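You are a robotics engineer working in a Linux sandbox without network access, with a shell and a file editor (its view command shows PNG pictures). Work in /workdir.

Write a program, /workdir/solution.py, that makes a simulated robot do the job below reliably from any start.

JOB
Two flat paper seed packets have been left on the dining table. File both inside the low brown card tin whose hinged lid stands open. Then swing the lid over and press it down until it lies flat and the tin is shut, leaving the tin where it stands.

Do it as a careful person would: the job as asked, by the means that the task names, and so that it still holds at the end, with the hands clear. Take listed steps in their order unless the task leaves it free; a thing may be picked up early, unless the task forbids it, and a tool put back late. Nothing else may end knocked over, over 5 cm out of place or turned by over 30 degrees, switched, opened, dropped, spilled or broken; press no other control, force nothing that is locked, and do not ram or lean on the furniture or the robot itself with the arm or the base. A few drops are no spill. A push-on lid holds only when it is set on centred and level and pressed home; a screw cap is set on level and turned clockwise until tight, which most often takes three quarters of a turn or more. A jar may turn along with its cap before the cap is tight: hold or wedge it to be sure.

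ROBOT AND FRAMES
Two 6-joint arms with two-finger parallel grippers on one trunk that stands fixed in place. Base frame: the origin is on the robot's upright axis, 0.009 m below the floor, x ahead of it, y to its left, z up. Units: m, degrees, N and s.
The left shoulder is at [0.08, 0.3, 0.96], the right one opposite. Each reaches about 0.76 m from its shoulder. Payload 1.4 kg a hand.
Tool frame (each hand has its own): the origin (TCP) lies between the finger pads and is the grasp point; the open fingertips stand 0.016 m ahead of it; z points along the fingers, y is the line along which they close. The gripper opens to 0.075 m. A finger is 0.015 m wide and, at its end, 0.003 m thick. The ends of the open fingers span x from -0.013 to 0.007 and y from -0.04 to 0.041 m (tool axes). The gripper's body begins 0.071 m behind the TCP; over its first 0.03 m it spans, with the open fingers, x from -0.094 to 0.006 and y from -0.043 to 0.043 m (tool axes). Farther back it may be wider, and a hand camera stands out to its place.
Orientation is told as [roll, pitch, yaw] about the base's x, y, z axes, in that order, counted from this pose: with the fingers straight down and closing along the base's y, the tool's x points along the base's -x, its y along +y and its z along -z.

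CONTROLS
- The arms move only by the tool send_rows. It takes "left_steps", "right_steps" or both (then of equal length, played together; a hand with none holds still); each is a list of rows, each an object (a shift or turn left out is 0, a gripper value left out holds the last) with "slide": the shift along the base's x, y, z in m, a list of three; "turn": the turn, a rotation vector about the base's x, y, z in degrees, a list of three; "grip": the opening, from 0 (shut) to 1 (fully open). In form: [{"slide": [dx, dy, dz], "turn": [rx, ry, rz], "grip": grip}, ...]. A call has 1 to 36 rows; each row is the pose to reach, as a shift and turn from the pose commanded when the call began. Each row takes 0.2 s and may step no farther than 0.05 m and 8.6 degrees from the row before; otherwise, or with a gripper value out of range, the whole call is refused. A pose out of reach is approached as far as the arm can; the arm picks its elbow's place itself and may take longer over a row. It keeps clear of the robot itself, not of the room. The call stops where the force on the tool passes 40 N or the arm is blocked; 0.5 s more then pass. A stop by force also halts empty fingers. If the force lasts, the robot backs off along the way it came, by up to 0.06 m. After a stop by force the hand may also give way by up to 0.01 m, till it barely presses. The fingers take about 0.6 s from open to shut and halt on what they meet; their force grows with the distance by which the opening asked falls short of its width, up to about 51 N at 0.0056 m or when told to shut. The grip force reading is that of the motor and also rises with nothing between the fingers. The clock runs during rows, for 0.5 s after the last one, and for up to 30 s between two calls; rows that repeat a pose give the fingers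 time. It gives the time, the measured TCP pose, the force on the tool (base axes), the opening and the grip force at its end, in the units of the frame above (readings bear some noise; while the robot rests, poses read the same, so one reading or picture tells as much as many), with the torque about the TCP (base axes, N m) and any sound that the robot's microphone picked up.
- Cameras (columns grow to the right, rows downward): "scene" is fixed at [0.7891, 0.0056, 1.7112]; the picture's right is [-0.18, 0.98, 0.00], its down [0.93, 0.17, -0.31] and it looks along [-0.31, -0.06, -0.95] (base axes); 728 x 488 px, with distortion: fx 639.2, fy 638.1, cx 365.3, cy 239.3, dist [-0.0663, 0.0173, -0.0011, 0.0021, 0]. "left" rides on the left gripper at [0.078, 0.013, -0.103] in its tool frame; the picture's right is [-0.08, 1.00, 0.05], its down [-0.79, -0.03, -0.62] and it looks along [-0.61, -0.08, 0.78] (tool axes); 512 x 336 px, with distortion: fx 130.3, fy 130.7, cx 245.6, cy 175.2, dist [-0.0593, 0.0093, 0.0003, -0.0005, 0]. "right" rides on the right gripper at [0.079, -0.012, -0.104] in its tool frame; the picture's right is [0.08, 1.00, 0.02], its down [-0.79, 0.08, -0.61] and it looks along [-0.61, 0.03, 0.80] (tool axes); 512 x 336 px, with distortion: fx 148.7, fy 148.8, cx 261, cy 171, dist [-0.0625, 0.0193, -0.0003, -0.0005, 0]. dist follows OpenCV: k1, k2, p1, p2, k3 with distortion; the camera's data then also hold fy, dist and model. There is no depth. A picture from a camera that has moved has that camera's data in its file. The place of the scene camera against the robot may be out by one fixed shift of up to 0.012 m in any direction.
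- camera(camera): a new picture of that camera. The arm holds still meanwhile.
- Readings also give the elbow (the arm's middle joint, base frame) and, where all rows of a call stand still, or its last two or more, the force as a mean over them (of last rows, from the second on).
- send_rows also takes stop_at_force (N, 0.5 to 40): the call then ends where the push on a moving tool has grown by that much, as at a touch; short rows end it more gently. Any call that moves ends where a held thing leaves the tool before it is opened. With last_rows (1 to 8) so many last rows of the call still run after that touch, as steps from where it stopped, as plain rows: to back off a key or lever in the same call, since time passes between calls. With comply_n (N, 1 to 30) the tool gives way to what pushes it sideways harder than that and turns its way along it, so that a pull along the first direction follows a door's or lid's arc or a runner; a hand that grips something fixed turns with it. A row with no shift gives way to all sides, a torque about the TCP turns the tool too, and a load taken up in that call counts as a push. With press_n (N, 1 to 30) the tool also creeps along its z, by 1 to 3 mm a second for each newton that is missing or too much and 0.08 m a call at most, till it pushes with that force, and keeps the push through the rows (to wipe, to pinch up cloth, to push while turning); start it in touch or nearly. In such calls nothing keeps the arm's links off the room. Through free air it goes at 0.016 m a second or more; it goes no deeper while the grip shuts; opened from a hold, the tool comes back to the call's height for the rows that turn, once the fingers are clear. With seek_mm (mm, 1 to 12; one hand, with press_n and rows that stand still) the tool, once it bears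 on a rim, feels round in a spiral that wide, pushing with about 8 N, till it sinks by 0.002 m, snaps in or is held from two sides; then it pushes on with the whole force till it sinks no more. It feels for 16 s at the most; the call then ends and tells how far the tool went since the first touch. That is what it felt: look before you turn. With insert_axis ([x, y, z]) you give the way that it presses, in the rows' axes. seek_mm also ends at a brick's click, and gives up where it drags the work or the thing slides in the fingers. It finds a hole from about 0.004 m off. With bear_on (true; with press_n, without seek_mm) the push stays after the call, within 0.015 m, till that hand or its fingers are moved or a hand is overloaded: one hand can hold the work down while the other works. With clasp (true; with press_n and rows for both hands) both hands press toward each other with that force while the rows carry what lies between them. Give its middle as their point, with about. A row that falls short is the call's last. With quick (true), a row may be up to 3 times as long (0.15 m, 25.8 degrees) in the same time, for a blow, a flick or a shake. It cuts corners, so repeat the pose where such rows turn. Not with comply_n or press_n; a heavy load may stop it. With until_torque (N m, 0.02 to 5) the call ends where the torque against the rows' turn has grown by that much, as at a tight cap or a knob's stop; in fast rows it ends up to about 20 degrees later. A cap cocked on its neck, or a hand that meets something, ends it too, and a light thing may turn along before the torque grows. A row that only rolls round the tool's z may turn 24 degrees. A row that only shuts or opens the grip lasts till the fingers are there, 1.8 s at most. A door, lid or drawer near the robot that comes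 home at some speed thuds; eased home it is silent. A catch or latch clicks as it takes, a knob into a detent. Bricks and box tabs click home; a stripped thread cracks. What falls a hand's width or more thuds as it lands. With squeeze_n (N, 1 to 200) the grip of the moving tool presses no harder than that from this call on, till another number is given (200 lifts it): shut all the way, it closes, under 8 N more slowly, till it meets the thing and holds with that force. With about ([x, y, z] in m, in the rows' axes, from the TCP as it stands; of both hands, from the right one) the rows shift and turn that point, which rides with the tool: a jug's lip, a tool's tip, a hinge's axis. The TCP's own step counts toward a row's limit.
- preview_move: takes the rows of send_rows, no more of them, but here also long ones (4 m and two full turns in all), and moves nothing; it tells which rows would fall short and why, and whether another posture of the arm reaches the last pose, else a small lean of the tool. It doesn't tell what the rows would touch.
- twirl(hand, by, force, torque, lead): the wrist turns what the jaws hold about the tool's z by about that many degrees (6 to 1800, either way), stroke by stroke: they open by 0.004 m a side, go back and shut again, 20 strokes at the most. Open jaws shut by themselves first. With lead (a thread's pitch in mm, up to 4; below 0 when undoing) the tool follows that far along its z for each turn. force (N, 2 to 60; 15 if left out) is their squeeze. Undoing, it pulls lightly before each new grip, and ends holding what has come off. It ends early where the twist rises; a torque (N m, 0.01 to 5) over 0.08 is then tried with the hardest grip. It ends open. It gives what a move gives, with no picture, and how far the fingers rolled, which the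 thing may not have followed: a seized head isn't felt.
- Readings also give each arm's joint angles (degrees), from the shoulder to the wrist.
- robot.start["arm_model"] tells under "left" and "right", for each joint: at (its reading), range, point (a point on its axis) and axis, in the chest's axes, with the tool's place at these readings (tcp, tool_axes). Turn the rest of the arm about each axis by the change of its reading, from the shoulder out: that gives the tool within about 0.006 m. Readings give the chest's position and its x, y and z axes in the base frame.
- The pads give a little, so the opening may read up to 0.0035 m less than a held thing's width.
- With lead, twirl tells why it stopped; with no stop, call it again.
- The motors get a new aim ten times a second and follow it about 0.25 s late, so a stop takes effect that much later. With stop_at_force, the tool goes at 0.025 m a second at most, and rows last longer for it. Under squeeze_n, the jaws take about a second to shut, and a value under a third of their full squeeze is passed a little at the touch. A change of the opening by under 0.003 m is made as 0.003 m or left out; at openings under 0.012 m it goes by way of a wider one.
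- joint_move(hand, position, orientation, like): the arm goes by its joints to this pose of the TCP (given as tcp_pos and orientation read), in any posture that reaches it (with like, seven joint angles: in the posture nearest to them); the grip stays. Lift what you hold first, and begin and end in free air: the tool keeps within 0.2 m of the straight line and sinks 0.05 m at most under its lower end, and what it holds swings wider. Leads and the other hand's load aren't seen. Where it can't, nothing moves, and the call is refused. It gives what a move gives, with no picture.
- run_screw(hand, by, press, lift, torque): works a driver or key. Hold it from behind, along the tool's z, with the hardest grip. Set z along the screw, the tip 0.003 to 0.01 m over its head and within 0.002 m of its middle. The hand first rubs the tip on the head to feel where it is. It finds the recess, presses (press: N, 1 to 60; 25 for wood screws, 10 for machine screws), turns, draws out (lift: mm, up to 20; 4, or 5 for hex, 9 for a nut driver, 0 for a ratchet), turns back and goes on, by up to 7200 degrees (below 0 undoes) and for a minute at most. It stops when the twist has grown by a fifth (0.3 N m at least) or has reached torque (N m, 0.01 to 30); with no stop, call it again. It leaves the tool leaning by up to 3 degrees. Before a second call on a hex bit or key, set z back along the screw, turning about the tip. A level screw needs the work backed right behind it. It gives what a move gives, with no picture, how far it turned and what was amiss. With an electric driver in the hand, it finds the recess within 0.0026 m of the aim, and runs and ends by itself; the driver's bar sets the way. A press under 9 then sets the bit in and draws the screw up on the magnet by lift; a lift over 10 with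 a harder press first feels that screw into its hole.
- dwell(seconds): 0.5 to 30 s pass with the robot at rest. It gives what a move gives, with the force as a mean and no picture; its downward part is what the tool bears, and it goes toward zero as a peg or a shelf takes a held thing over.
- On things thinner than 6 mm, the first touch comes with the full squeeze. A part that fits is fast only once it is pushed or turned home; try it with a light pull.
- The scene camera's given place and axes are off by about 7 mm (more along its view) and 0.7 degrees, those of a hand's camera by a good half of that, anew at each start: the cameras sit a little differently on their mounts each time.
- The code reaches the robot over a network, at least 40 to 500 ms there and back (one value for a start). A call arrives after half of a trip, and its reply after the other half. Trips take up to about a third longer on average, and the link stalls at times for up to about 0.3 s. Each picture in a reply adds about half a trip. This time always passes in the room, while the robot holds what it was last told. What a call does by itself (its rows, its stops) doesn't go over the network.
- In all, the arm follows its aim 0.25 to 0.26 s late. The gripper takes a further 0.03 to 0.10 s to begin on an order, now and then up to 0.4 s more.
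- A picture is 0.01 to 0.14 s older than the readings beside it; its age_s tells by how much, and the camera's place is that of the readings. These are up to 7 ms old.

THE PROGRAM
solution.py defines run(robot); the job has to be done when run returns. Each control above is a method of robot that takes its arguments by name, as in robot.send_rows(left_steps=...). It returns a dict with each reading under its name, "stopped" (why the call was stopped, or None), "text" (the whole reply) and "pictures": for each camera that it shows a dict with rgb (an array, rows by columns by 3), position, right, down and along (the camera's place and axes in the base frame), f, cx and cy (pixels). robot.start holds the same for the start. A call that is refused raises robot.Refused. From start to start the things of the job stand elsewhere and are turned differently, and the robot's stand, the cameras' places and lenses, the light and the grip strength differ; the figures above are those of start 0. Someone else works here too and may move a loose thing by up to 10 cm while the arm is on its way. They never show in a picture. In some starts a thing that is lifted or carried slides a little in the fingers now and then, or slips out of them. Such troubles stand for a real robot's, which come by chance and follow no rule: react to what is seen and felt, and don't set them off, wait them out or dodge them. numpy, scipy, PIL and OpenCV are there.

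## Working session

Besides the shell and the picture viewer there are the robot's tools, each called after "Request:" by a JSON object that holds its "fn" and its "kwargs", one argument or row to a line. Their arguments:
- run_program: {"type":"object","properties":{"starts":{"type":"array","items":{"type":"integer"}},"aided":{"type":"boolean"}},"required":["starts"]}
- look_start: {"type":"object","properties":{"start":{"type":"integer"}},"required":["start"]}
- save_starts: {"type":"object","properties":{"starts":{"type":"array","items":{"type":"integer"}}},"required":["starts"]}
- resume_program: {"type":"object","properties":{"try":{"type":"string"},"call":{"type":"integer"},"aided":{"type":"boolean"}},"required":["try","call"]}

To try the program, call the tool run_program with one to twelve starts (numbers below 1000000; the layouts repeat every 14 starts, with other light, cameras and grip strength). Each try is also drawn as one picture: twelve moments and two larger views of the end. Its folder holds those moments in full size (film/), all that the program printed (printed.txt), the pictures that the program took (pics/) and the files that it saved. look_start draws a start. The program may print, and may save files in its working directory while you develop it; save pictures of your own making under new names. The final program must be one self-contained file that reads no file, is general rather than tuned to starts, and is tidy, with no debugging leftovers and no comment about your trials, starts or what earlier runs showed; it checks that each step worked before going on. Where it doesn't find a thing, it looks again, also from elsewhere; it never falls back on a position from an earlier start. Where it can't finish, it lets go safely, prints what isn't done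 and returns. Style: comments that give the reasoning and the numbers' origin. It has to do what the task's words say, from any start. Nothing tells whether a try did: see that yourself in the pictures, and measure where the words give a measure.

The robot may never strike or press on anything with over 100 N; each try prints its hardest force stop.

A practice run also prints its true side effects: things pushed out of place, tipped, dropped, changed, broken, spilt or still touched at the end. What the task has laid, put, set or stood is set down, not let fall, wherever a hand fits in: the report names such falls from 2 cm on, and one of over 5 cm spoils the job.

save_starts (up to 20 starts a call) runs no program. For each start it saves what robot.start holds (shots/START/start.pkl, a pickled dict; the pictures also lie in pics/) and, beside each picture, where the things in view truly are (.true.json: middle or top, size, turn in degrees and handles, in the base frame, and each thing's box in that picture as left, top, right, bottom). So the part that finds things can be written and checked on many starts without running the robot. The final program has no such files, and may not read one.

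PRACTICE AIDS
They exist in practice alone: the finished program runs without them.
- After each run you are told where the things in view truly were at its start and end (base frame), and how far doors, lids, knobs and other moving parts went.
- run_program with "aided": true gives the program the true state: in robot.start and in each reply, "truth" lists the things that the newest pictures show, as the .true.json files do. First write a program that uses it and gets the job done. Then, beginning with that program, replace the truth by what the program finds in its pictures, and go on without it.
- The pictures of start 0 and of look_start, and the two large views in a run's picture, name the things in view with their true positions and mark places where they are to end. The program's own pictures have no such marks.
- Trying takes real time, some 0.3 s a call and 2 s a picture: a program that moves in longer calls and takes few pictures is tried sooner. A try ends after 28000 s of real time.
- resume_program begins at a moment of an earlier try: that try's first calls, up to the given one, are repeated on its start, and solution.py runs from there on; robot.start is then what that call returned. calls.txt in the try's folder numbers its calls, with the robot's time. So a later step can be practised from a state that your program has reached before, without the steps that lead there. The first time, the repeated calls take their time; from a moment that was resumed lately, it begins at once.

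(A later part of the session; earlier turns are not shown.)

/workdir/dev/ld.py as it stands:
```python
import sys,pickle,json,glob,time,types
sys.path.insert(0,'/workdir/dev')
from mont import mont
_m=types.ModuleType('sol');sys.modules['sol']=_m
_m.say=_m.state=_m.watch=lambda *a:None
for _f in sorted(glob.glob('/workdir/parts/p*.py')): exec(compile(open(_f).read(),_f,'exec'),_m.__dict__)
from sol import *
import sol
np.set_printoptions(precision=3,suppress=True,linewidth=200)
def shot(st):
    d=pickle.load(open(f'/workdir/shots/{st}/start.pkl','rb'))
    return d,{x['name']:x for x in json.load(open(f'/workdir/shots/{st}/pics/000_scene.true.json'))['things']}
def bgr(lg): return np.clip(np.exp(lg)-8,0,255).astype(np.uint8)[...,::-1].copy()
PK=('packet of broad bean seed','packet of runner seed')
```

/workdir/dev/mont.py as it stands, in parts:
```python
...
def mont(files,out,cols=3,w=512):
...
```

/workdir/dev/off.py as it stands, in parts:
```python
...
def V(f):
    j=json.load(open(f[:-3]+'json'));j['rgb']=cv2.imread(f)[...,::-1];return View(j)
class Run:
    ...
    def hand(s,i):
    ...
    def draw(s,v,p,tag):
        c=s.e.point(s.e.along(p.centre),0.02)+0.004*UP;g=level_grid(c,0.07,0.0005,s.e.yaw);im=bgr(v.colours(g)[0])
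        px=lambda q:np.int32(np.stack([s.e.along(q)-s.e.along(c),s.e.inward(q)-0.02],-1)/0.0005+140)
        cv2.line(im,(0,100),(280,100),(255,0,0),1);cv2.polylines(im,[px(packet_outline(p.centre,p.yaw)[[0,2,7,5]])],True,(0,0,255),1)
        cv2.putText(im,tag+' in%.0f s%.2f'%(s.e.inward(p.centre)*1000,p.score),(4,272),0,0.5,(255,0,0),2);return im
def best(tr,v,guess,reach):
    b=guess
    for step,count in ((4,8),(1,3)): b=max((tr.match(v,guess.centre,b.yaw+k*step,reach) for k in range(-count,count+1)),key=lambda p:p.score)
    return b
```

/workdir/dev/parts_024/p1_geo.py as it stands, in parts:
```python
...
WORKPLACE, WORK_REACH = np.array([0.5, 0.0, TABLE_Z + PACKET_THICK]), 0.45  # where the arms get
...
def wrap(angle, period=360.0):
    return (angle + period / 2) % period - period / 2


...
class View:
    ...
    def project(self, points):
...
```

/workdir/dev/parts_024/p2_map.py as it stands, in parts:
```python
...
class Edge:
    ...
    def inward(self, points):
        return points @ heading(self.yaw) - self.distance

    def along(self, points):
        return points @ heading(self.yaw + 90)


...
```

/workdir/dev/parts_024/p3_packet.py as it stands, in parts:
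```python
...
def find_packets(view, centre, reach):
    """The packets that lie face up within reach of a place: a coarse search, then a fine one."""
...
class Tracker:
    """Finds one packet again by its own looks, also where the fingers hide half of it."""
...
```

```bash
cd /workdir/dev && python - <<'E'
from off import *
R=Run('024_start145');ims=[];print(R.e)
def sp(i):
    v=V(R.fs[i]);return v,[p for p in find_packets(v,WORKPLACE,WORK_REACH) if p.centre[1]<-0.1][0]
for si,ni,idx in ((4,38,(16,18,21,23,26,28,31,36)),(38,72,(49,51,54,56,59,61,64,69)),(72,72,(83,85,87,89,92,94,98))):
    v,p=sp(si);t=Tracker(v,p);g=sp(ni)[1];o=[]
    for i in idx:
        h=R.hand(i)
        if not h: continue
        q=best(t,h,g,0.04);raw=V(R.fs[i]).position
        o.append('%d: in%.0f al%.0f yaw%.0f s%.2f cam(%.0f,%.0f,%.0f) read(%.0f,%.0f)'%(i,R.e.inward(q.centre)*1000,R.e.along(q.centre)*1000,wrap(q.yaw-R.e.yaw,180),q.score,R.e.inward(h.position)*1000,R.e.along(h.position)*1000,h.position[2]*1000-750,R.e.inward(raw)*1000,R.e.along(raw)*1000))
        if i in (16,18,23,31,36,49,51,56,64,69): ims.append(R.draw(h,q,str(i)))
    print('\n'.join(o),'\n')
mont(ims,'/workdir/pics/z.png',5,281)
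E
```

```text
Edge(yaw=np.float64(-4.142702396528063), distance=np.float64(0.31884965524397046), ends=(np.float64(-0.44799999999999973), np.float64(0.32800000000000096)))
16: in64 al-252 yaw1 s0.62 cam(-12,-211,122) read(-14,-195)
18: in27 al-252 yaw1 s0.79 cam(-49,-208,123) read(-52,-191)
21: in26 al-252 yaw2 s0.80 cam(-50,-206,123) read(-53,-189)
23: in25 al-251 yaw0 s0.79 cam(-51,-203,122) read(-54,-186)
26: in25 al-251 yaw-1 s0.78 cam(-51,-203,122) read(-55,-186)
28: in25 al-250 yaw-1 s0.77 cam(-52,-202,122) read(-55,-185)
31: in24 al-250 yaw-1 s0.79 cam(-52,-202,121) read(-56,-185)
36: in24 al-250 yaw-2 s0.82 cam(-53,-200,172) read(-54,-184) 

49: in25 al-250 yaw-1 s0.66 cam(66,-335,125) read(57,-310)
51: in25 al-251 yaw-1 s0.66 cam(61,-335,127) read(53,-310)
54: in24 al-254 yaw-2 s0.68 cam(61,-335,128) read(51,-310)
56: in24 al-253 yaw-2 s0.68 cam(61,-334,129) read(50,-308)
59: in24 al-254 yaw-1 s0.68 cam(60,-334,129) read(50,-309)
61: in24 al-255 yaw-1 s0.69 cam(61,-334,129) read(50,-310)
64: in23 al-255 yaw0 s0.67 cam(60,-335,129) read(49,-310)
69: in26 al-259 yaw-2 s0.90 cam(61,-335,179) read(52,-310) 

83: in26 al-258 yaw-1 s0.89 cam(14,-181,129) read(9,-170)
85: in25 al-260 yaw-2 s0.88 cam(5,-184,129) read(0,-172)
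87: in24 al-261 yaw-1 s0.87 cam(1,-186,129) read(-5,-174)
89: in22 al-261 yaw1 s0.87 cam(-1,-186,129) read(-6,-174)
92: in18 al-264 yaw-4 s0.85 cam(-2,-186,128) read(-7,-174)
94: in17 al-265 yaw-5 s0.85 cam(-8,-188,128) read(-13,-176)
98: in17 al-266 yaw-4 s0.88 cam(-7,-189,180) read(-12,-177) 
```

View /workdir/pics/z.png

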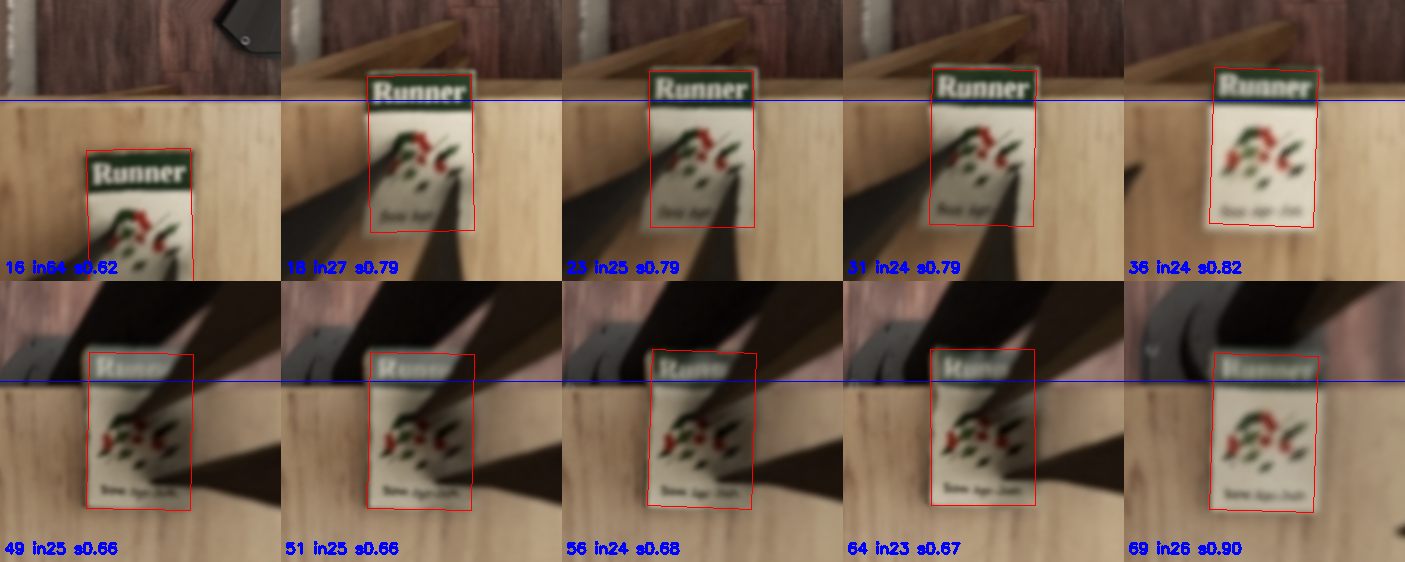

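```bash
cd /workdir/runs/024_start137/pics && python - <<'E'
import sys;sys.path.insert(0,'/workdir/dev')
from off import *
ims=[]
for n in '047_right 058_left 068_left 069_scene 071_left 082_scene'.split():
    v=V(n+'.png')
    im=cv2.getRectSubPix(bgr(v.log),(130,130),tuple(map(float,v.project(np.array([.513,.071,.8]))))) if 'scene' in n else cv2.getRectSubPix(bgr(v.log),(190,190),(255,150))
    im=cv2.resize(im,(250,250),interpolation=cv2.INTER_CUBIC);cv2.putText(im,n,(4,16),0,0.5,(255,0,0),2);ims.append(im)
mont(ims,'/workdir/pics/z.png',6,250)
E
```

```text
(no output)
```

View /workdir/pics/z.png

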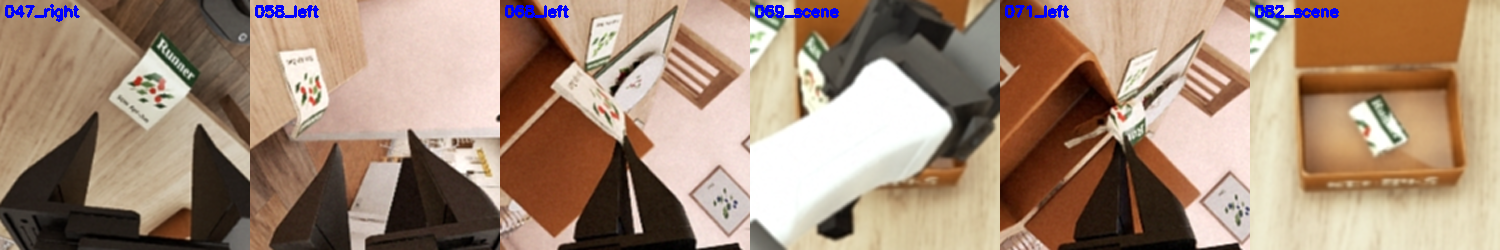

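```bash
cd /workdir && md5sum solution.py && wc -l solution.py && sed -n 1,140p solution.py
```

```text
ec1cece147eb6df7a683fb797895581e  solution.py
1787 solution.py
"""File two seed packets in the card tin and shut its lid.

A packet is too thin to be pinched off the table, and squeezing it edge to edge would buckle
it. So one hand slides it until an end juts over the table's edge, and a hand takes that end
by its faces and lays the packet on the tin's floor. Shut fingers then swing the lid over and
press it until its catch clicks.

The arms' readings are off by up to some centimetres at the fingertips. Everything is therefore
worked out in the scene camera's map of the table, and each hand finds itself in that map by
the wood grain that its own camera sees. After every step, and after every setback, the arms
draw back and the next step is chosen from a new picture.

Units: m, degrees and N.
"""

import copy
from contextlib import suppress
from dataclasses import astuple, dataclass, replace
from functools import partial

import cv2
import numpy as np
from numpy.linalg import norm
from scipy.interpolate import interp1d
from scipy.spatial.distance import cdist
from scipy.spatial.transform import Rotation, Slerp

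UP = np.array([0.0, 0.0, 1.0])
FINGERS_DOWN = np.diag([-1.0, 1.0, -1.0])  # the tool's axes at roll, pitch and yaw 0
RANDOM = np.random.default_rng(0)

# The map's plane, at a dining table's usual height. The true height drops out, because the
# hands measure their own height over that plane with their cameras.
TABLE_Z = 0.75
PACKET_LENGTH, PACKET_WIDTH, PACKET_THICK = 0.078, 0.052, 0.005  # true to some percent
WORKPLACE, WORK_REACH = np.array([0.5, 0.0, TABLE_Z + PACKET_THICK]), 0.45  # where the arms get
FULL_OPENING = 0.075
TIP = np.array([0.0055, 0.0, 0.016])     # midway between the fingers' very ends, tool frame
CAMERA = np.array([0.083, 0.0, -0.107])  # about where a hand's camera sits, tool frame


class Setback(Exception):
    """A step did not work; the job takes stock and tries again."""


class DeadEnd(Exception):
    """Trying again will not help."""


# ---------------------------------------------------------------- geometry

def turn(vector):
    """The rotation matrix of a rotation vector."""
    return Rotation.from_rotvec(np.asarray(vector, float), degrees=True).as_matrix()


def turn_vector(matrix):
    return Rotation.from_matrix(matrix).as_rotvec(degrees=True)


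def nearest_rotation(matrix):
    """Readings are rounded, so their axes are made orthonormal again."""
    u, _, vt = np.linalg.svd(np.array(matrix, float))
    return u @ vt


def tool_axes(yaw, pitch, spin):
    """Fingers along a heading and pitched down (90: straight down). At a spin of 0 or 180
    their tips are level with each other, at 90 or -90 one lies over the other."""
    angles = np.stack(np.broadcast_arrays(yaw, pitch - 90, -spin), axis=-1)
    tools = Rotation.from_euler("ZYZ", angles.reshape(-1, 3), degrees=True).as_matrix()
    return tools.reshape(angles.shape + (3,)) @ FINGERS_DOWN


def heading(yaw):
    return np.stack([np.cos(np.radians(yaw)), np.sin(np.radians(yaw)), 0.0 * yaw], axis=-1)


def bearing(vector):
    return np.degrees(np.arctan2(vector[1], vector[0]))


def wrap(angle, period=360.0):
    return (angle + period / 2) % period - period / 2


def apply(matrices, vectors):
    return (matrices @ vectors[..., None])[..., 0]


def corners(xs, ys, zs):
    return np.array([[x, y, z] for x in xs for y in ys for z in zs])


def ring(centre, radius):
    return centre + radius * heading(np.arange(0, 360, 30))


def box_gap(points, low, high):
    """Distance from a box, negative inside it."""
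    out = np.moveaxis(np.maximum(low - points, points - high), -1, 0).copy()
    return norm(np.maximum(out, 0), axis=0) + np.minimum(out.max(axis=0), 0)


def angle_about(axis, start, end):
    """The turn about a unit axis that takes one vector round to the other's side."""
    return np.degrees(np.arctan2(np.cross(start, end) @ axis,
                                 (start * end).sum(axis=-1) - (start @ axis) * (end @ axis)))


def eased(steps):
    """Shares of a way, up to 1, that start and end gently and never advance by over 1/steps."""
    share = np.linspace(0, 1, int(1.5 * steps) + 3)[1:]
    return share * share * (3 - 2 * share)


def robust_fit(residuals, x, spread, rounds=5):
    """Gauss-Newton with Cauchy weights; gives the unknowns and their covariance. Residuals are
    in units of their noise, and `spread` is how far each unknown is expected to lie from zero."""
    prior = 1 / np.asarray(spread) ** 2
    for _ in range(rounds):
        r = residuals(x)
        steps = np.diag(np.asarray(spread) * 1e-3)
        jac = np.stack([(residuals(x + s) - r) / s.sum() for s in steps], axis=1)
        weight = 1 / (1 + r * r)
        covariance = np.linalg.inv(jac.T @ (weight[:, None] * jac) + np.diag(prior))
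        x = x - covariance @ (jac.T @ (weight * r) + prior * x)
    return x, covariance


# ---------------------------------------------------------------- pictures

def blur(image, sigma):
    return cv2.GaussianBlur(image.astype(np.float32), (0, 0), sigma)


def sample(image, uv):
    """Bilinear lookup at an array of pixel places of any shape."""
    flat = uv.reshape(uv.shape[0], -1, 2).astype(np.float32)
    out = cv2.remap(image, flat, None, cv2.INTER_LINEAR, borderMode=cv2.BORDER_REPLICATE)
```

Request:
{"fn": "run_program", "kwargs": {
  "starts": [146,147,148,149,150,151,152,153,154,155,156,157]
}}

```text
start 146: the program ran to its end; ended at 294 s after 108 calls; force stops 0; side effects: none; picture: runs/025_start146/film.png
truly, at the start (base frame, m): packet of broad bean seed middle [0.44, 0.093, 0.755], turned 145.0 degrees; recipes tin middle [0.578, -0.006, 0.778], turned -26.0 degrees; packet of runner seed middle [0.497, -0.156, 0.755], turned 84.0 degrees; recipes tin lid middle [0.608, 0.056, 0.863], turned to 100.0 degrees (shut 0.0, open 105.0)
truly, at the end (base frame, m): recipes tin middle [0.578, -0.006, 0.778], turned -26.0 degrees; recipes tin lid middle [0.576, -0.01, 0.806], turned to -0.0 degrees (shut 0.0, open 105.0)
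truly, parts that move: recipes tin lid turns from 0 (shut) to 105 (open) degrees: 100 at the start, -0 to 100.1 on the way, -0 at the end
Both packets are filed and the lid has clicked shut.

start 147: the program ran to its end; ended at 334 s after 107 calls; force stops 0; side effects: none; picture: runs/025_start147/film.png
truly, at the start (base frame, m): packet of broad bean seed middle [0.583, 0.145, 0.744], turned 33.0 degrees; recipes tin middle [0.45, -0.022, 0.768], turned -68.0 degrees; packet of runner seed middle [0.418, -0.215, 0.744], turned -119.0 degrees; recipes tin lid middle [0.51, 0.003, 0.861], turned to 92.2 degrees (shut 0.0, open 105.0)
truly, at the end (base frame, m): packet of broad bean seed middle [0.458, -0.028, 0.749]; recipes tin middle [0.45, -0.022, 0.768], turned -68.0 degrees; packet of runner seed middle [0.458, -0.047, 0.751]; recipes tin lid middle [0.446, -0.023, 0.798], turned to -0.0 degrees (shut 0.0, open 105.0)
truly, parts that move: recipes tin lid turns from 0 (shut) to 105 (open) degrees: 92.2 at the start, -0 to 92.3 on the way, -0 at the end
Both packets are filed and the lid has clicked shut.

start 148: the program ran to its end; ended at 375 s after 122 calls; force stops 0; side effects: none; picture: runs/025_start148/film.png
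truly, at the start (base frame, m): packet of broad bean seed middle [0.518, 0.097, 0.754], turned 89.0 degrees; recipes tin middle [0.529, -0.109, 0.777], turned 163.0 degrees; packet of runner seed middle [0.338, -0.247, 0.754], turned 11.0 degrees; recipes tin lid middle [0.506, -0.181, 0.866], turned to 103.1 degrees (shut 0.0, open 105.0); toast rack middle [0.762, -0.358, 0.783], turned -34.0 degrees; sugar lump middle [0.736, -0.14, 0.771], turned -43.0 degrees; tea plate middle [0.748, 0.161, 0.766], turned -177.0 degrees; sugar lump middle [0.749, -0.153, 0.771], turned -43.0 degrees; place mat middle [0.748, 0.161, 0.754], turned -177.0 degrees; sugar bowl middle [0.75, -0.139, 0.783], turned -43.0 degrees; sugar lump middle [0.751, -0.125, 0.771], turned -43.0 degrees; sugar lump middle [0.765, -0.138, 0.771], turned -43.0 degrees
truly, at the end (base frame, m): packet of broad bean seed middle [0.495, -0.102, 0.759]; recipes tin middle [0.529, -0.109, 0.777], turned 163.0 degrees; packet of runner seed middle [0.519, -0.105, 0.758]; recipes tin lid middle [0.53, -0.106, 0.807], turned to -0.0 degrees (shut 0.0, open 105.0)
truly, parts that move: recipes tin lid turns from 0 (shut) to 105 (open) degrees: 103.1 at the start, -0 to 103.2 on the way, -0 at the end
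Both packets are filed and the lid has clicked shut.

start 149: the program ran to its end; ended at 337 s after 112 calls; force stops 0; side effects: none; picture: runs/025_start149/film.png
truly, at the start (base frame, m): packet of broad bean seed middle [0.519, 0.262, 0.745], turned -152.0 degrees; recipes tin middle [0.556, -0.102, 0.768], turned 25.0 degrees; packet of runner seed middle [0.383, -0.174, 0.745], turned -55.0 degrees; recipes tin lid middle [0.526, -0.039, 0.858], turned to 97.1 degrees (shut 0.0, open 105.0)
truly, at the end (base frame, m): packet of broad bean seed middle [0.544, -0.101, 0.75]; recipes tin middle [0.556, -0.102, 0.768], turned 25.0 degrees; recipes tin lid middle [0.557, -0.106, 0.798], turned to -0.0 degrees (shut 0.0, open 105.0)
truly, parts that move: recipes tin lid turns from 0 (shut) to 105 (open) degrees: 97.1 at the start, -0 to 97.2 on the way, -0 at the end
Trying again: the packet is no longer where it was.
Both packets are filed and the lid has clicked shut.

start 150: the program ran to its end; ended at 314 s after 108 calls; force stops 0; side effects: none; picture: runs/025_start150/film.png
truly, at the start (base frame, m): packet of broad bean seed middle [0.483, 0.1, 0.76], turned 116.0 degrees; recipes tin middle [0.52, -0.089, 0.782], turned -101.0 degrees; packet of runner seed middle [0.489, -0.327, 0.76], turned -11.0 degrees; recipes tin lid middle [0.575, -0.099, 0.866], turned to 89.1 degrees (shut 0.0, open 105.0)
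truly, at the end (base frame, m): packet of broad bean seed middle [0.518, -0.083, 0.764]; recipes tin middle [0.52, -0.089, 0.782], turned -101.0 degrees; packet of runner seed middle [0.527, -0.086, 0.766]; recipes tin lid middle [0.516, -0.088, 0.809], turned to -0.0 degrees (shut 0.0, open 105.0)
truly, parts that move: recipes tin lid turns from 0 (shut) to 105 (open) degrees: 89.1 at the start, -0 to 89.1 on the way, -0 at the end
Both packets are filed and the lid has clicked shut.

start 151: the program ran to its end; ended at 324 s after 114 calls; force stops 0; side effects: none; picture: runs/025_start151/film.png
truly, at the start (base frame, m): packet of broad bean seed middle [0.601, 0.221, 0.749], turned -112.0 degrees; recipes tin middle [0.513, 0.071, 0.771], turned -77.0 degrees; packet of runner seed middle [0.564, -0.083, 0.749], turned 56.0 degrees; recipes tin lid middle [0.582, 0.087, 0.855], turned to 102.9 degrees (shut 0.0, open 105.0)
truly, at the end (base frame, m): packet of broad bean seed middle [0.513, 0.073, 0.753]; recipes tin middle [0.513, 0.071, 0.771], turned -77.0 degrees; packet of runner seed middle [0.507, 0.074, 0.753]; recipes tin lid middle [0.51, 0.07, 0.799], turned to -0.0 degrees (shut 0.0, open 105.0)
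truly, parts that move: recipes tin lid turns from 0 (shut) to 105 (open) degrees: 102.9 at the start, -0 to 103 on the way, -0 at the end; kitchen light switch turns from -10 (shut) to 10 (open) degrees: 10 at the start, 10 to 10 on the way, 10 at the end; dining light switch turns from -10 (shut) to 10 (open) degrees: 10 at the start, 10 to 10 on the way, 10 at the end
Both packets are filed and the lid has clicked shut.

start 152: the program ran to its end; ended at 304 s after 104 calls; force stops 0; side effects: none; picture: runs/025_start152/film.png
truly, at the start (base frame, m): packet of broad bean seed middle [0.455, 0.085, 0.756], turned -98.0 degrees; recipes tin middle [0.588, -0.063, 0.778], turned -18.0 degrees; packet of runner seed middle [0.529, -0.255, 0.756], turned 140.0 degrees; recipes tin lid middle [0.611, 0.006, 0.862], turned to 103.9 degrees (shut 0.0, open 105.0)
truly, at the end (base frame, m): packet of broad bean seed middle [0.59, -0.065, 0.76]; recipes tin middle [0.588, -0.063, 0.778], turned -18.0 degrees; packet of runner seed middle [0.59, -0.058, 0.762]; recipes tin lid middle [0.587, -0.067, 0.806], turned to -0.0 degrees (shut 0.0, open 105.0)
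truly, parts that move: recipes tin lid turns from 0 (shut) to 105 (open) degrees: 103.9 at the start, -0 to 104 on the way, -0 at the end
Both packets are filed and the lid has clicked shut.

start 153: the program ran to its end; ended at 345 s after 105 calls; force stops 0; side effects: none; picture: runs/025_start153/film.png
truly, at the start (base frame, m): packet of broad bean seed middle [0.403, 0.154, 0.762], turned -130.0 degrees; recipes tin middle [0.579, 0.02, 0.786], turned -14.0 degrees; packet of runner seed middle [0.476, -0.234, 0.762], turned -46.0 degrees; recipes tin lid middle [0.598, 0.096, 0.878], turned to 103.6 degrees (shut 0.0, open 105.0); tea plate middle [0.807, 0.214, 0.775], turned 171.0 degrees; place mat middle [0.807, 0.214, 0.762], turned 171.0 degrees
truly, at the end (base frame, m): packet of broad bean seed middle [0.583, 0.014, 0.766]; recipes tin middle [0.579, 0.02, 0.786], turned -14.0 degrees; packet of runner seed middle [0.553, 0.029, 0.767]; recipes tin lid middle [0.578, 0.016, 0.817], turned to -0.0 degrees (shut 0.0, open 105.0)
truly, parts that move: recipes tin lid turns from 0 (shut) to 105 (open) degrees: 103.6 at the start, 0 to 103.7 on the way, -0 at the end
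Both packets are filed and the lid has clicked shut.

start 154: the program ran to its end; ended at 414 s after 142 calls; force stops 0; side effects: packet of broad bean seed was let fall 2 cm into its place; picture: runs/025_start154/film.png
truly, at the start (base frame, m): packet of broad bean seed middle [0.575, 0.177, 0.761], turned 174.0 degrees; recipes tin middle [0.646, -0.005, 0.786], turned 15.0 degrees; packet of runner seed middle [0.593, -0.255, 0.761], turned -101.0 degrees; recipes tin lid middle [0.628, 0.064, 0.879], turned to 97.4 degrees (shut 0.0, open 105.0); tea plate middle [0.81, 0.232, 0.774], turned -175.0 degrees; place mat middle [0.81, 0.232, 0.761], turned -175.0 degrees; sugar lump middle [0.797, -0.15, 0.779], turned -42.0 degrees
truly, at the end (base frame, m): recipes tin middle [0.646, -0.005, 0.786], turned 15.0 degrees; packet of runner seed middle [0.624, -0.015, 0.767]; recipes tin lid middle [0.648, -0.009, 0.816], turned to -0.0 degrees (shut 0.0, open 105.0)
truly, parts that move: recipes tin lid turns from 0 (shut) to 105 (open) degrees: 97.4 at the start, -0 to 97.5 on the way, -0 at the end
Trying again: the packet is no longer where it was.
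Both packets are filed and the lid has clicked shut.

start 155: the program ran to its end; ended at 316 s after 106 calls; force stops 0; side effects: none; picture: runs/025_start155/film.png
truly, at the start (base frame, m): packet of broad bean seed middle [0.504, 0.211, 0.745], turned -112.0 degrees; recipes tin middle [0.65, 0.044, 0.769], turned -180.0 degrees; packet of runner seed middle [0.478, -0.091, 0.745], turned 11.0 degrees; recipes tin lid middle [0.65, -0.027, 0.858], turned to 100.0 degrees (shut 0.0, open 105.0)
truly, at the end (base frame, m): packet of broad bean seed middle [0.604, 0.048, 0.75]; recipes tin middle [0.65, 0.044, 0.769], turned -180.0 degrees; packet of runner seed middle [0.639, 0.044, 0.75]; recipes tin lid middle [0.65, 0.048, 0.798], turned to -0.0 degrees (shut 0.0, open 105.0)
truly, parts that move: recipes tin lid turns from 0 (shut) to 105 (open) degrees: 100 at the start, -0 to 100.1 on the way, -0 at the end; dining light switch turns from -10 (shut) to 10 (open) degrees: 10 at the start, 10 to 10 on the way, 10 at the end; kitchen light switch turns from -10 (shut) to 10 (open) degrees: 10 at the start, 10 to 10 on the way, 10 at the end
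Both packets are filed and the lid has clicked shut.

start 156: the program ran to its end; ended at 308 s after 107 calls; force stops 0; side effects: none; picture: runs/025_start156/film.png
truly, at the start (base frame, m): packet of broad bean seed middle [0.403, 0.231, 0.757], turned 83.0 degrees; recipes tin middle [0.539, -0.009, 0.78], turned -95.0 degrees; packet of runner seed middle [0.414, -0.127, 0.757], turned -62.0 degrees; recipes tin lid middle [0.596, -0.014, 0.868], turned to 88.5 degrees (shut 0.0, open 105.0); sugar lump middle [0.729, -0.053, 0.775], turned 41.0 degrees; sugar lump middle [0.743, -0.069, 0.775], turned 41.0 degrees; sugar bowl middle [0.743, -0.055, 0.787], turned 41.0 degrees; toast rack middle [0.827, -0.278, 0.786], turned 5.0 degrees; sugar lump middle [0.744, -0.04, 0.775], turned 41.0 degrees; sugar lump middle [0.757, -0.057, 0.775], turned 41.0 degrees
truly, at the end (base frame, m): packet of broad bean seed middle [0.544, -0.01, 0.761]; recipes tin middle [0.539, -0.009, 0.78], turned -95.0 degrees; packet of runner seed middle [0.543, -0.012, 0.762]; recipes tin lid middle [0.535, -0.009, 0.808], turned to -0.0 degrees (shut 0.0, open 105.0)
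truly, parts that move: recipes tin lid turns from 0 (shut) to 105 (open) degrees: 88.5 at the start, -0 to 88.5 on the way, -0 at the end
Both packets are filed and the lid has clicked shut.

start 157: the program ran to its end; ended at 295 s after 109 calls; force stops 0; side effects: none; picture: runs/025_start157/film.png
truly, at the start (base frame, m): packet of broad bean seed middle [0.59, 0.146, 0.76], turned 79.0 degrees; recipes tin middle [0.557, -0.162, 0.782], turned -145.0 degrees; packet of runner seed middle [0.381, -0.157, 0.76], turned 153.0 degrees; recipes tin lid middle [0.598, -0.221, 0.865], turned to 103.9 degrees (shut 0.0, open 105.0)
truly, at the end (base frame, m): packet of broad bean seed middle [0.567, -0.162, 0.764]; recipes tin middle [0.557, -0.162, 0.782], turned -145.0 degrees; recipes tin lid middle [0.555, -0.159, 0.81], turned to -0.0 degrees (shut 0.0, open 105.0)
truly, parts that move: recipes tin lid turns from 0 (shut) to 105 (open) degrees: 103.9 at the start, -0 to 104 on the way, -0 at the end
Both packets are filed and the lid has clicked shut.
```

```bash
cd /workdir/dev && cat check.py && python check.py 025 && ls -la pics/check.png ../pics/check.png 2>/dev/null
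```

```text
from ld import *
# check.py RUNPREFIX : the tin's contents in the last arm-free scene picture with the lid open
ims=[]
for r in sorted(glob.glob(f'/workdir/runs/{sys.argv[1]}_*'),key=lambda s:int(s.split('start')[1])):
    def V(f):
        j=json.load(open(f[:-3]+'json'));j['rgb']=cv2.imread(f)[...,::-1];return View(j)
    fs=sorted(glob.glob(r+'/pics/*_scene.png'))
    v=V(fs[1]);e=find_edge(v,TableMap(v));t=find_tin(v,e)
    v=V(fs[int(sys.argv[2]) if len(sys.argv)>2 else -5]);c=v.project(t.point([0,0,0.03]))
    im=cv2.getRectSubPix(bgr(v.log),(150,150),tuple(map(float,c)))
    im=cv2.resize(im,(300,300),interpolation=cv2.INTER_CUBIC);cv2.putText(im,r.split('start')[1],(4,16),0,0.6,(255,0,0),2);ims.append(im)
mont(ims,'/workdir/pics/check.png',4,300)
-rw-r--r-- 1 agent agent 1456544 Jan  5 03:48 ../pics/check.png
```

View /workdir/pics/check.png

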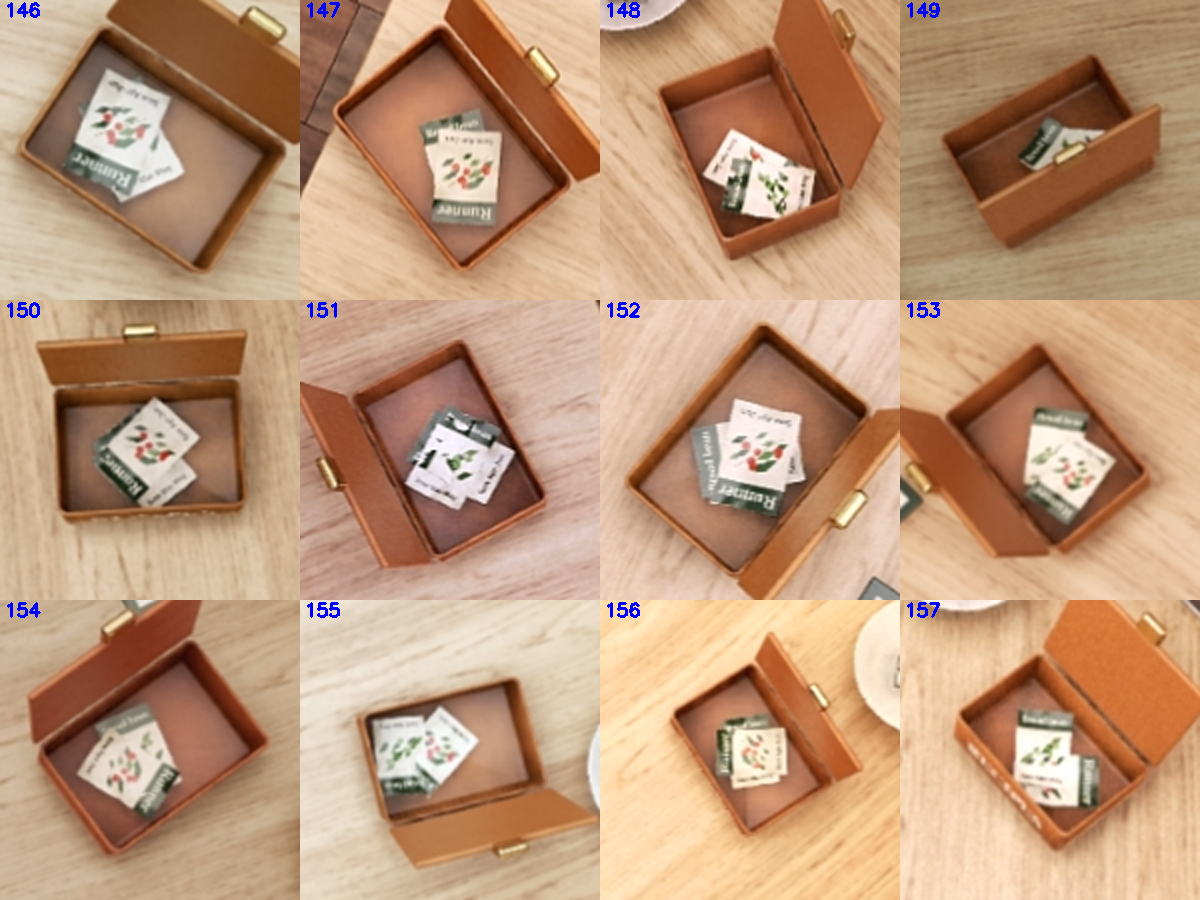

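View /workdir/runs/025_start146/film.png

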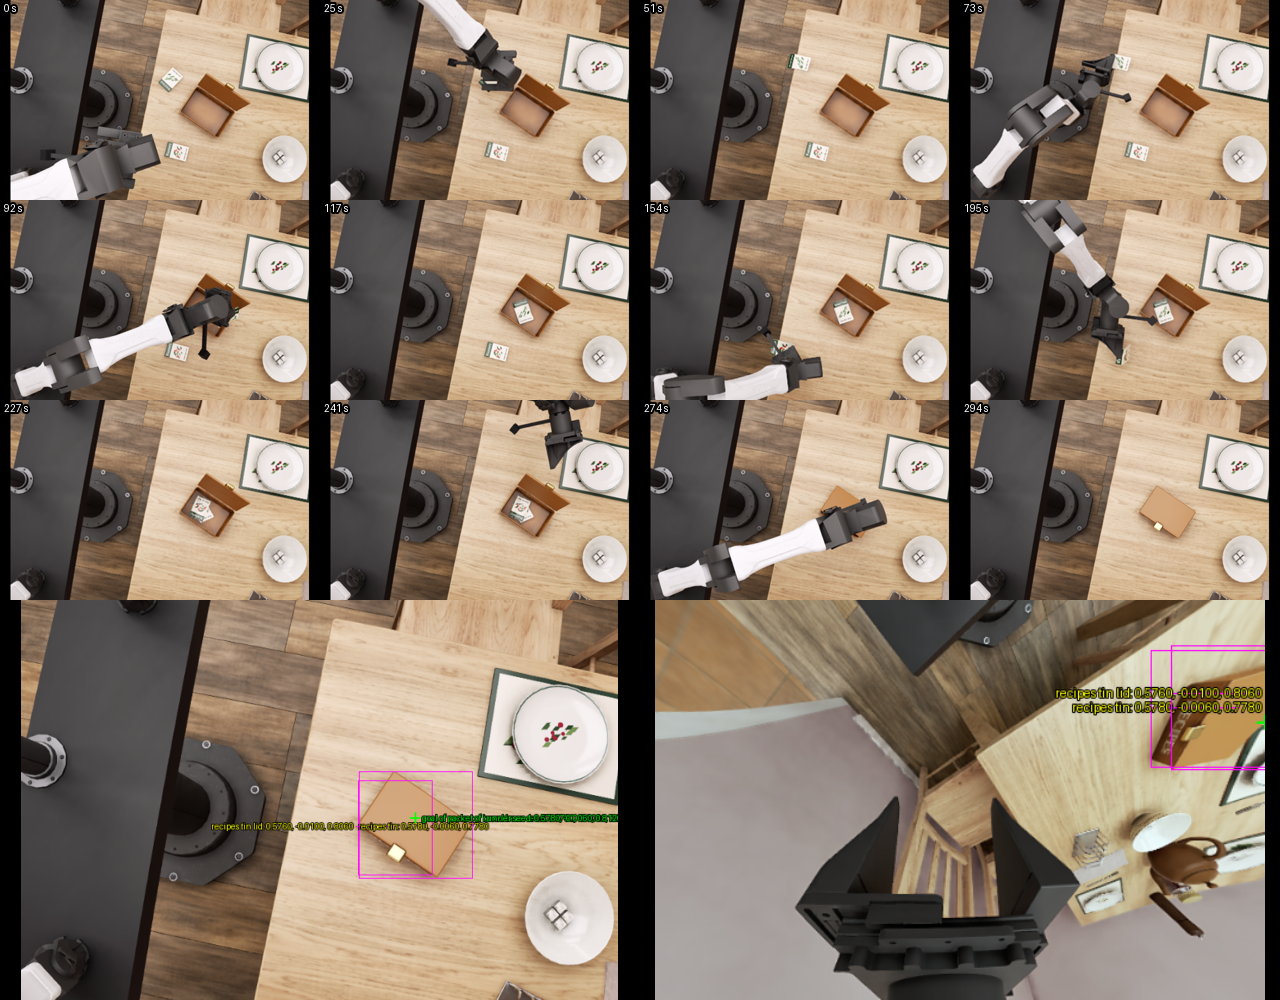

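View /workdir/runs/025_start154/film.png

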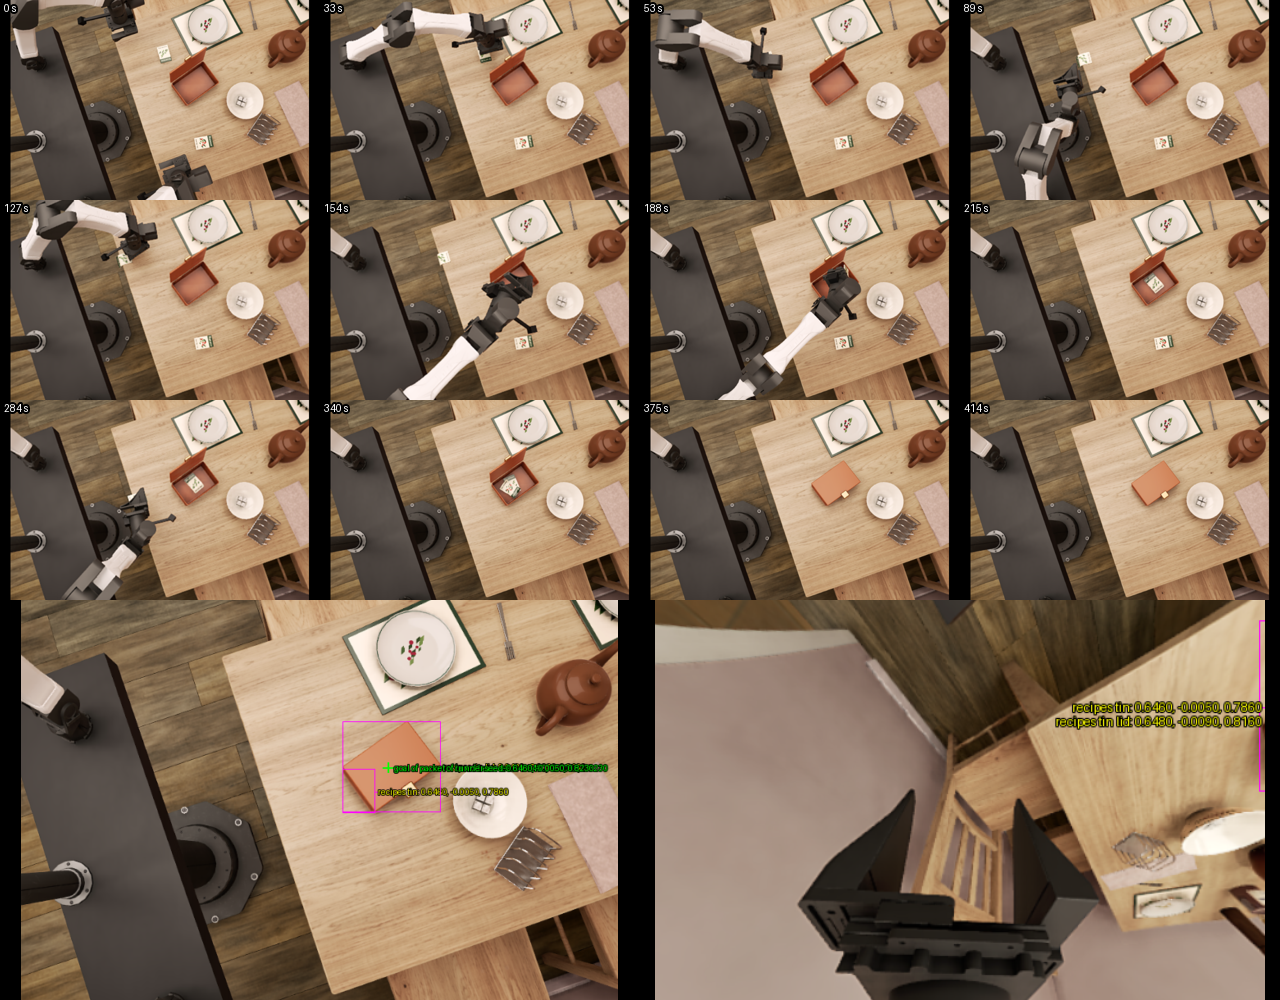

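```bash
cd /workdir/runs/025_start149 && ls pics/*.png | tail -50 | xargs -n1 basename | tr '\n' ' '; python - <<'E'
import glob,cv2,numpy as np
fs=sorted(glob.glob('/workdir/runs/025_start149/pics/*.png'))[-30:-6]
ims=[]
for f in fs:
    im=cv2.resize(cv2.imread(f),(384,252));cv2.putText(im,f.split('/')[-1],(4,16),0,0.5,(255,0,0),2);ims.append(im)
cv2.imwrite('/workdir/pics/c149.png',np.vstack([np.hstack(ims[i:i+4]) for i in range(0,24,4)]))
E
```

```text
000_left.png 000_right.png 000_scene.png 004_scene.png 007_right.png 009_right.png 011_right.png 015_right.png 018_right.png 023_right.png 026_right.png 028_right.png 039_right.png 040_scene.png 042_right.png 054_scene.png 057_left.png 059_left.png 062_scene.png 065_left.png 067_left.png 069_left.png 073_left.png 075_left.png 077_left.png 082_left.png 087_right.png 089_right.png 097_right.png 098_scene.png 100_right.png 111_scene.png 114_left.png 115_scene.png 123_scene.png 126_right.png 127_scene.png 129_right.png 137_scene.png 
```

View /workdir/pics/c149.png

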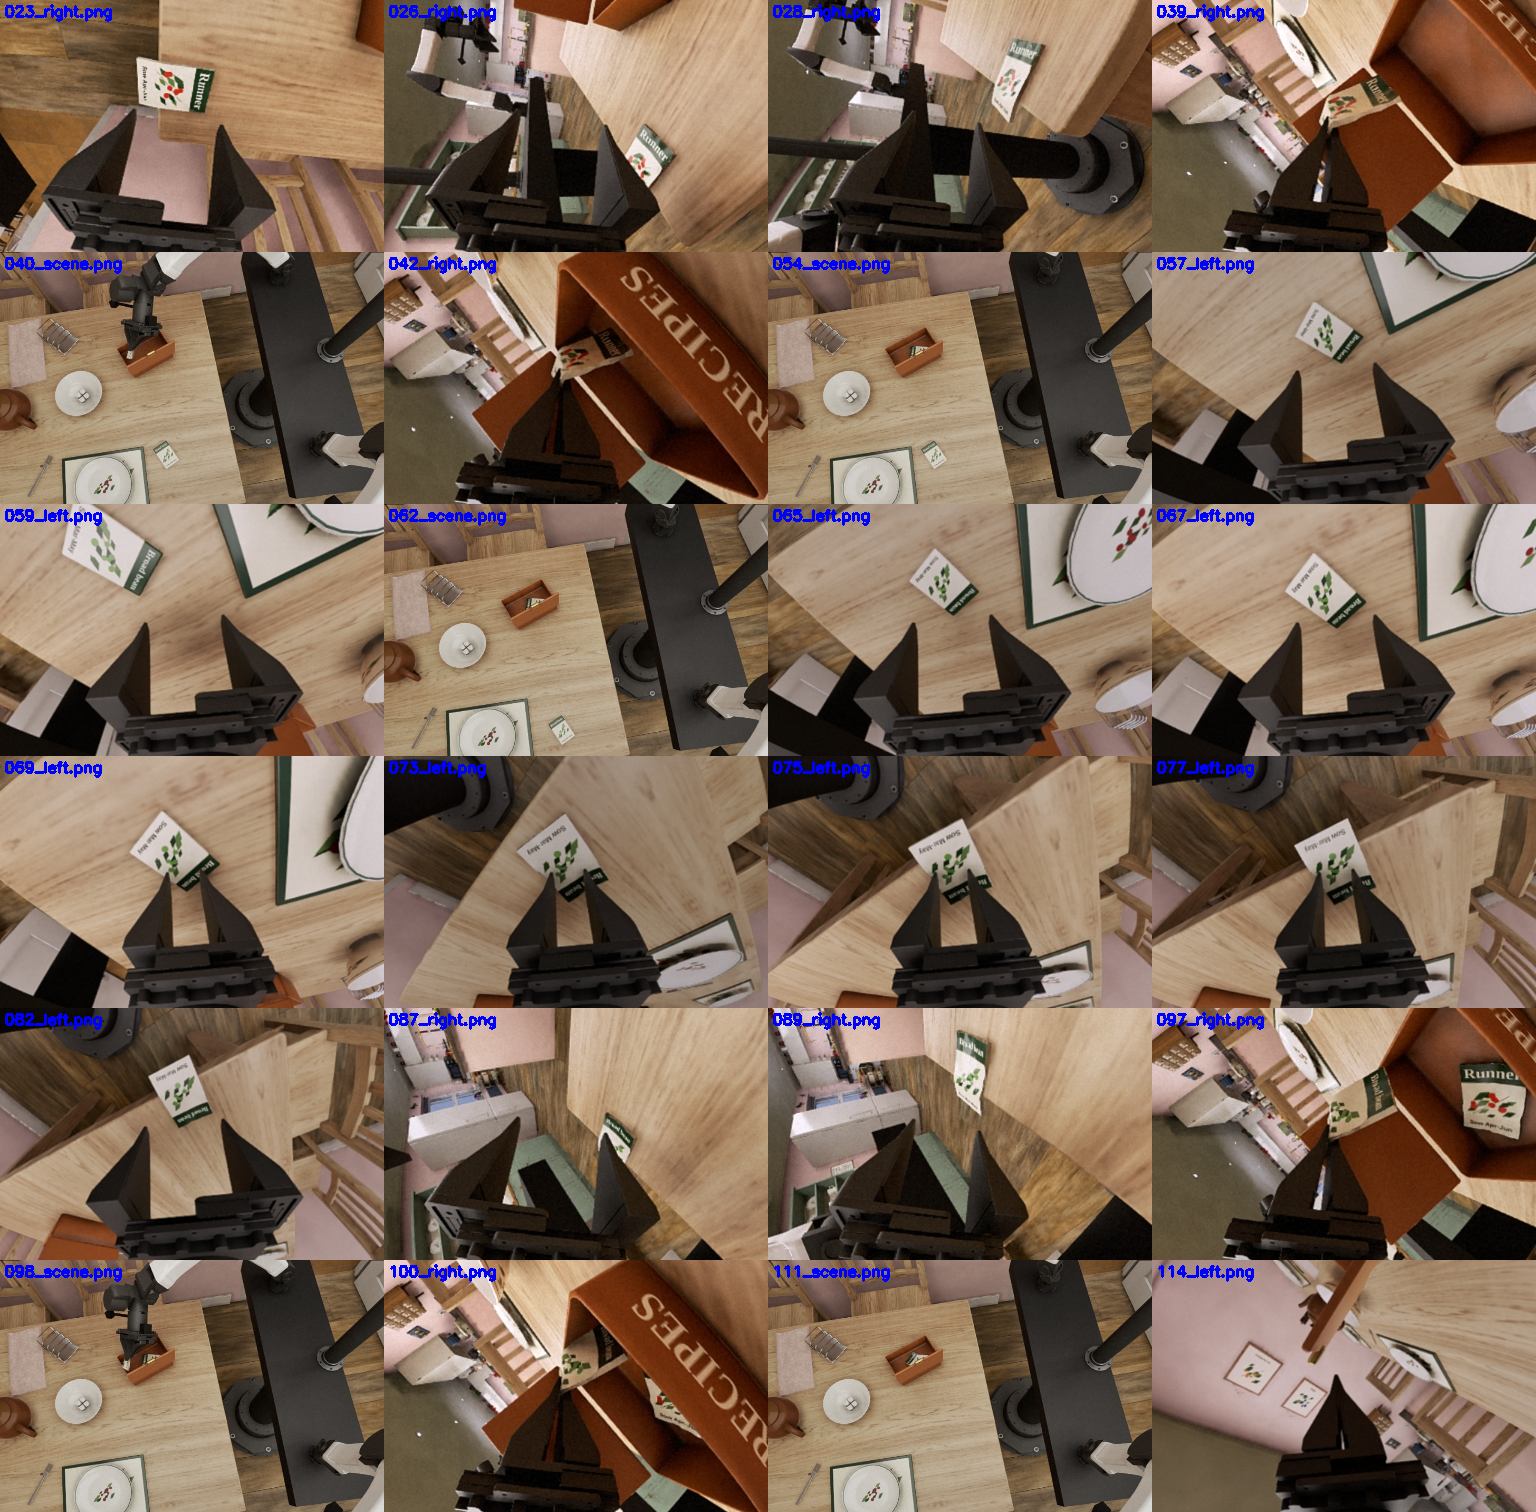

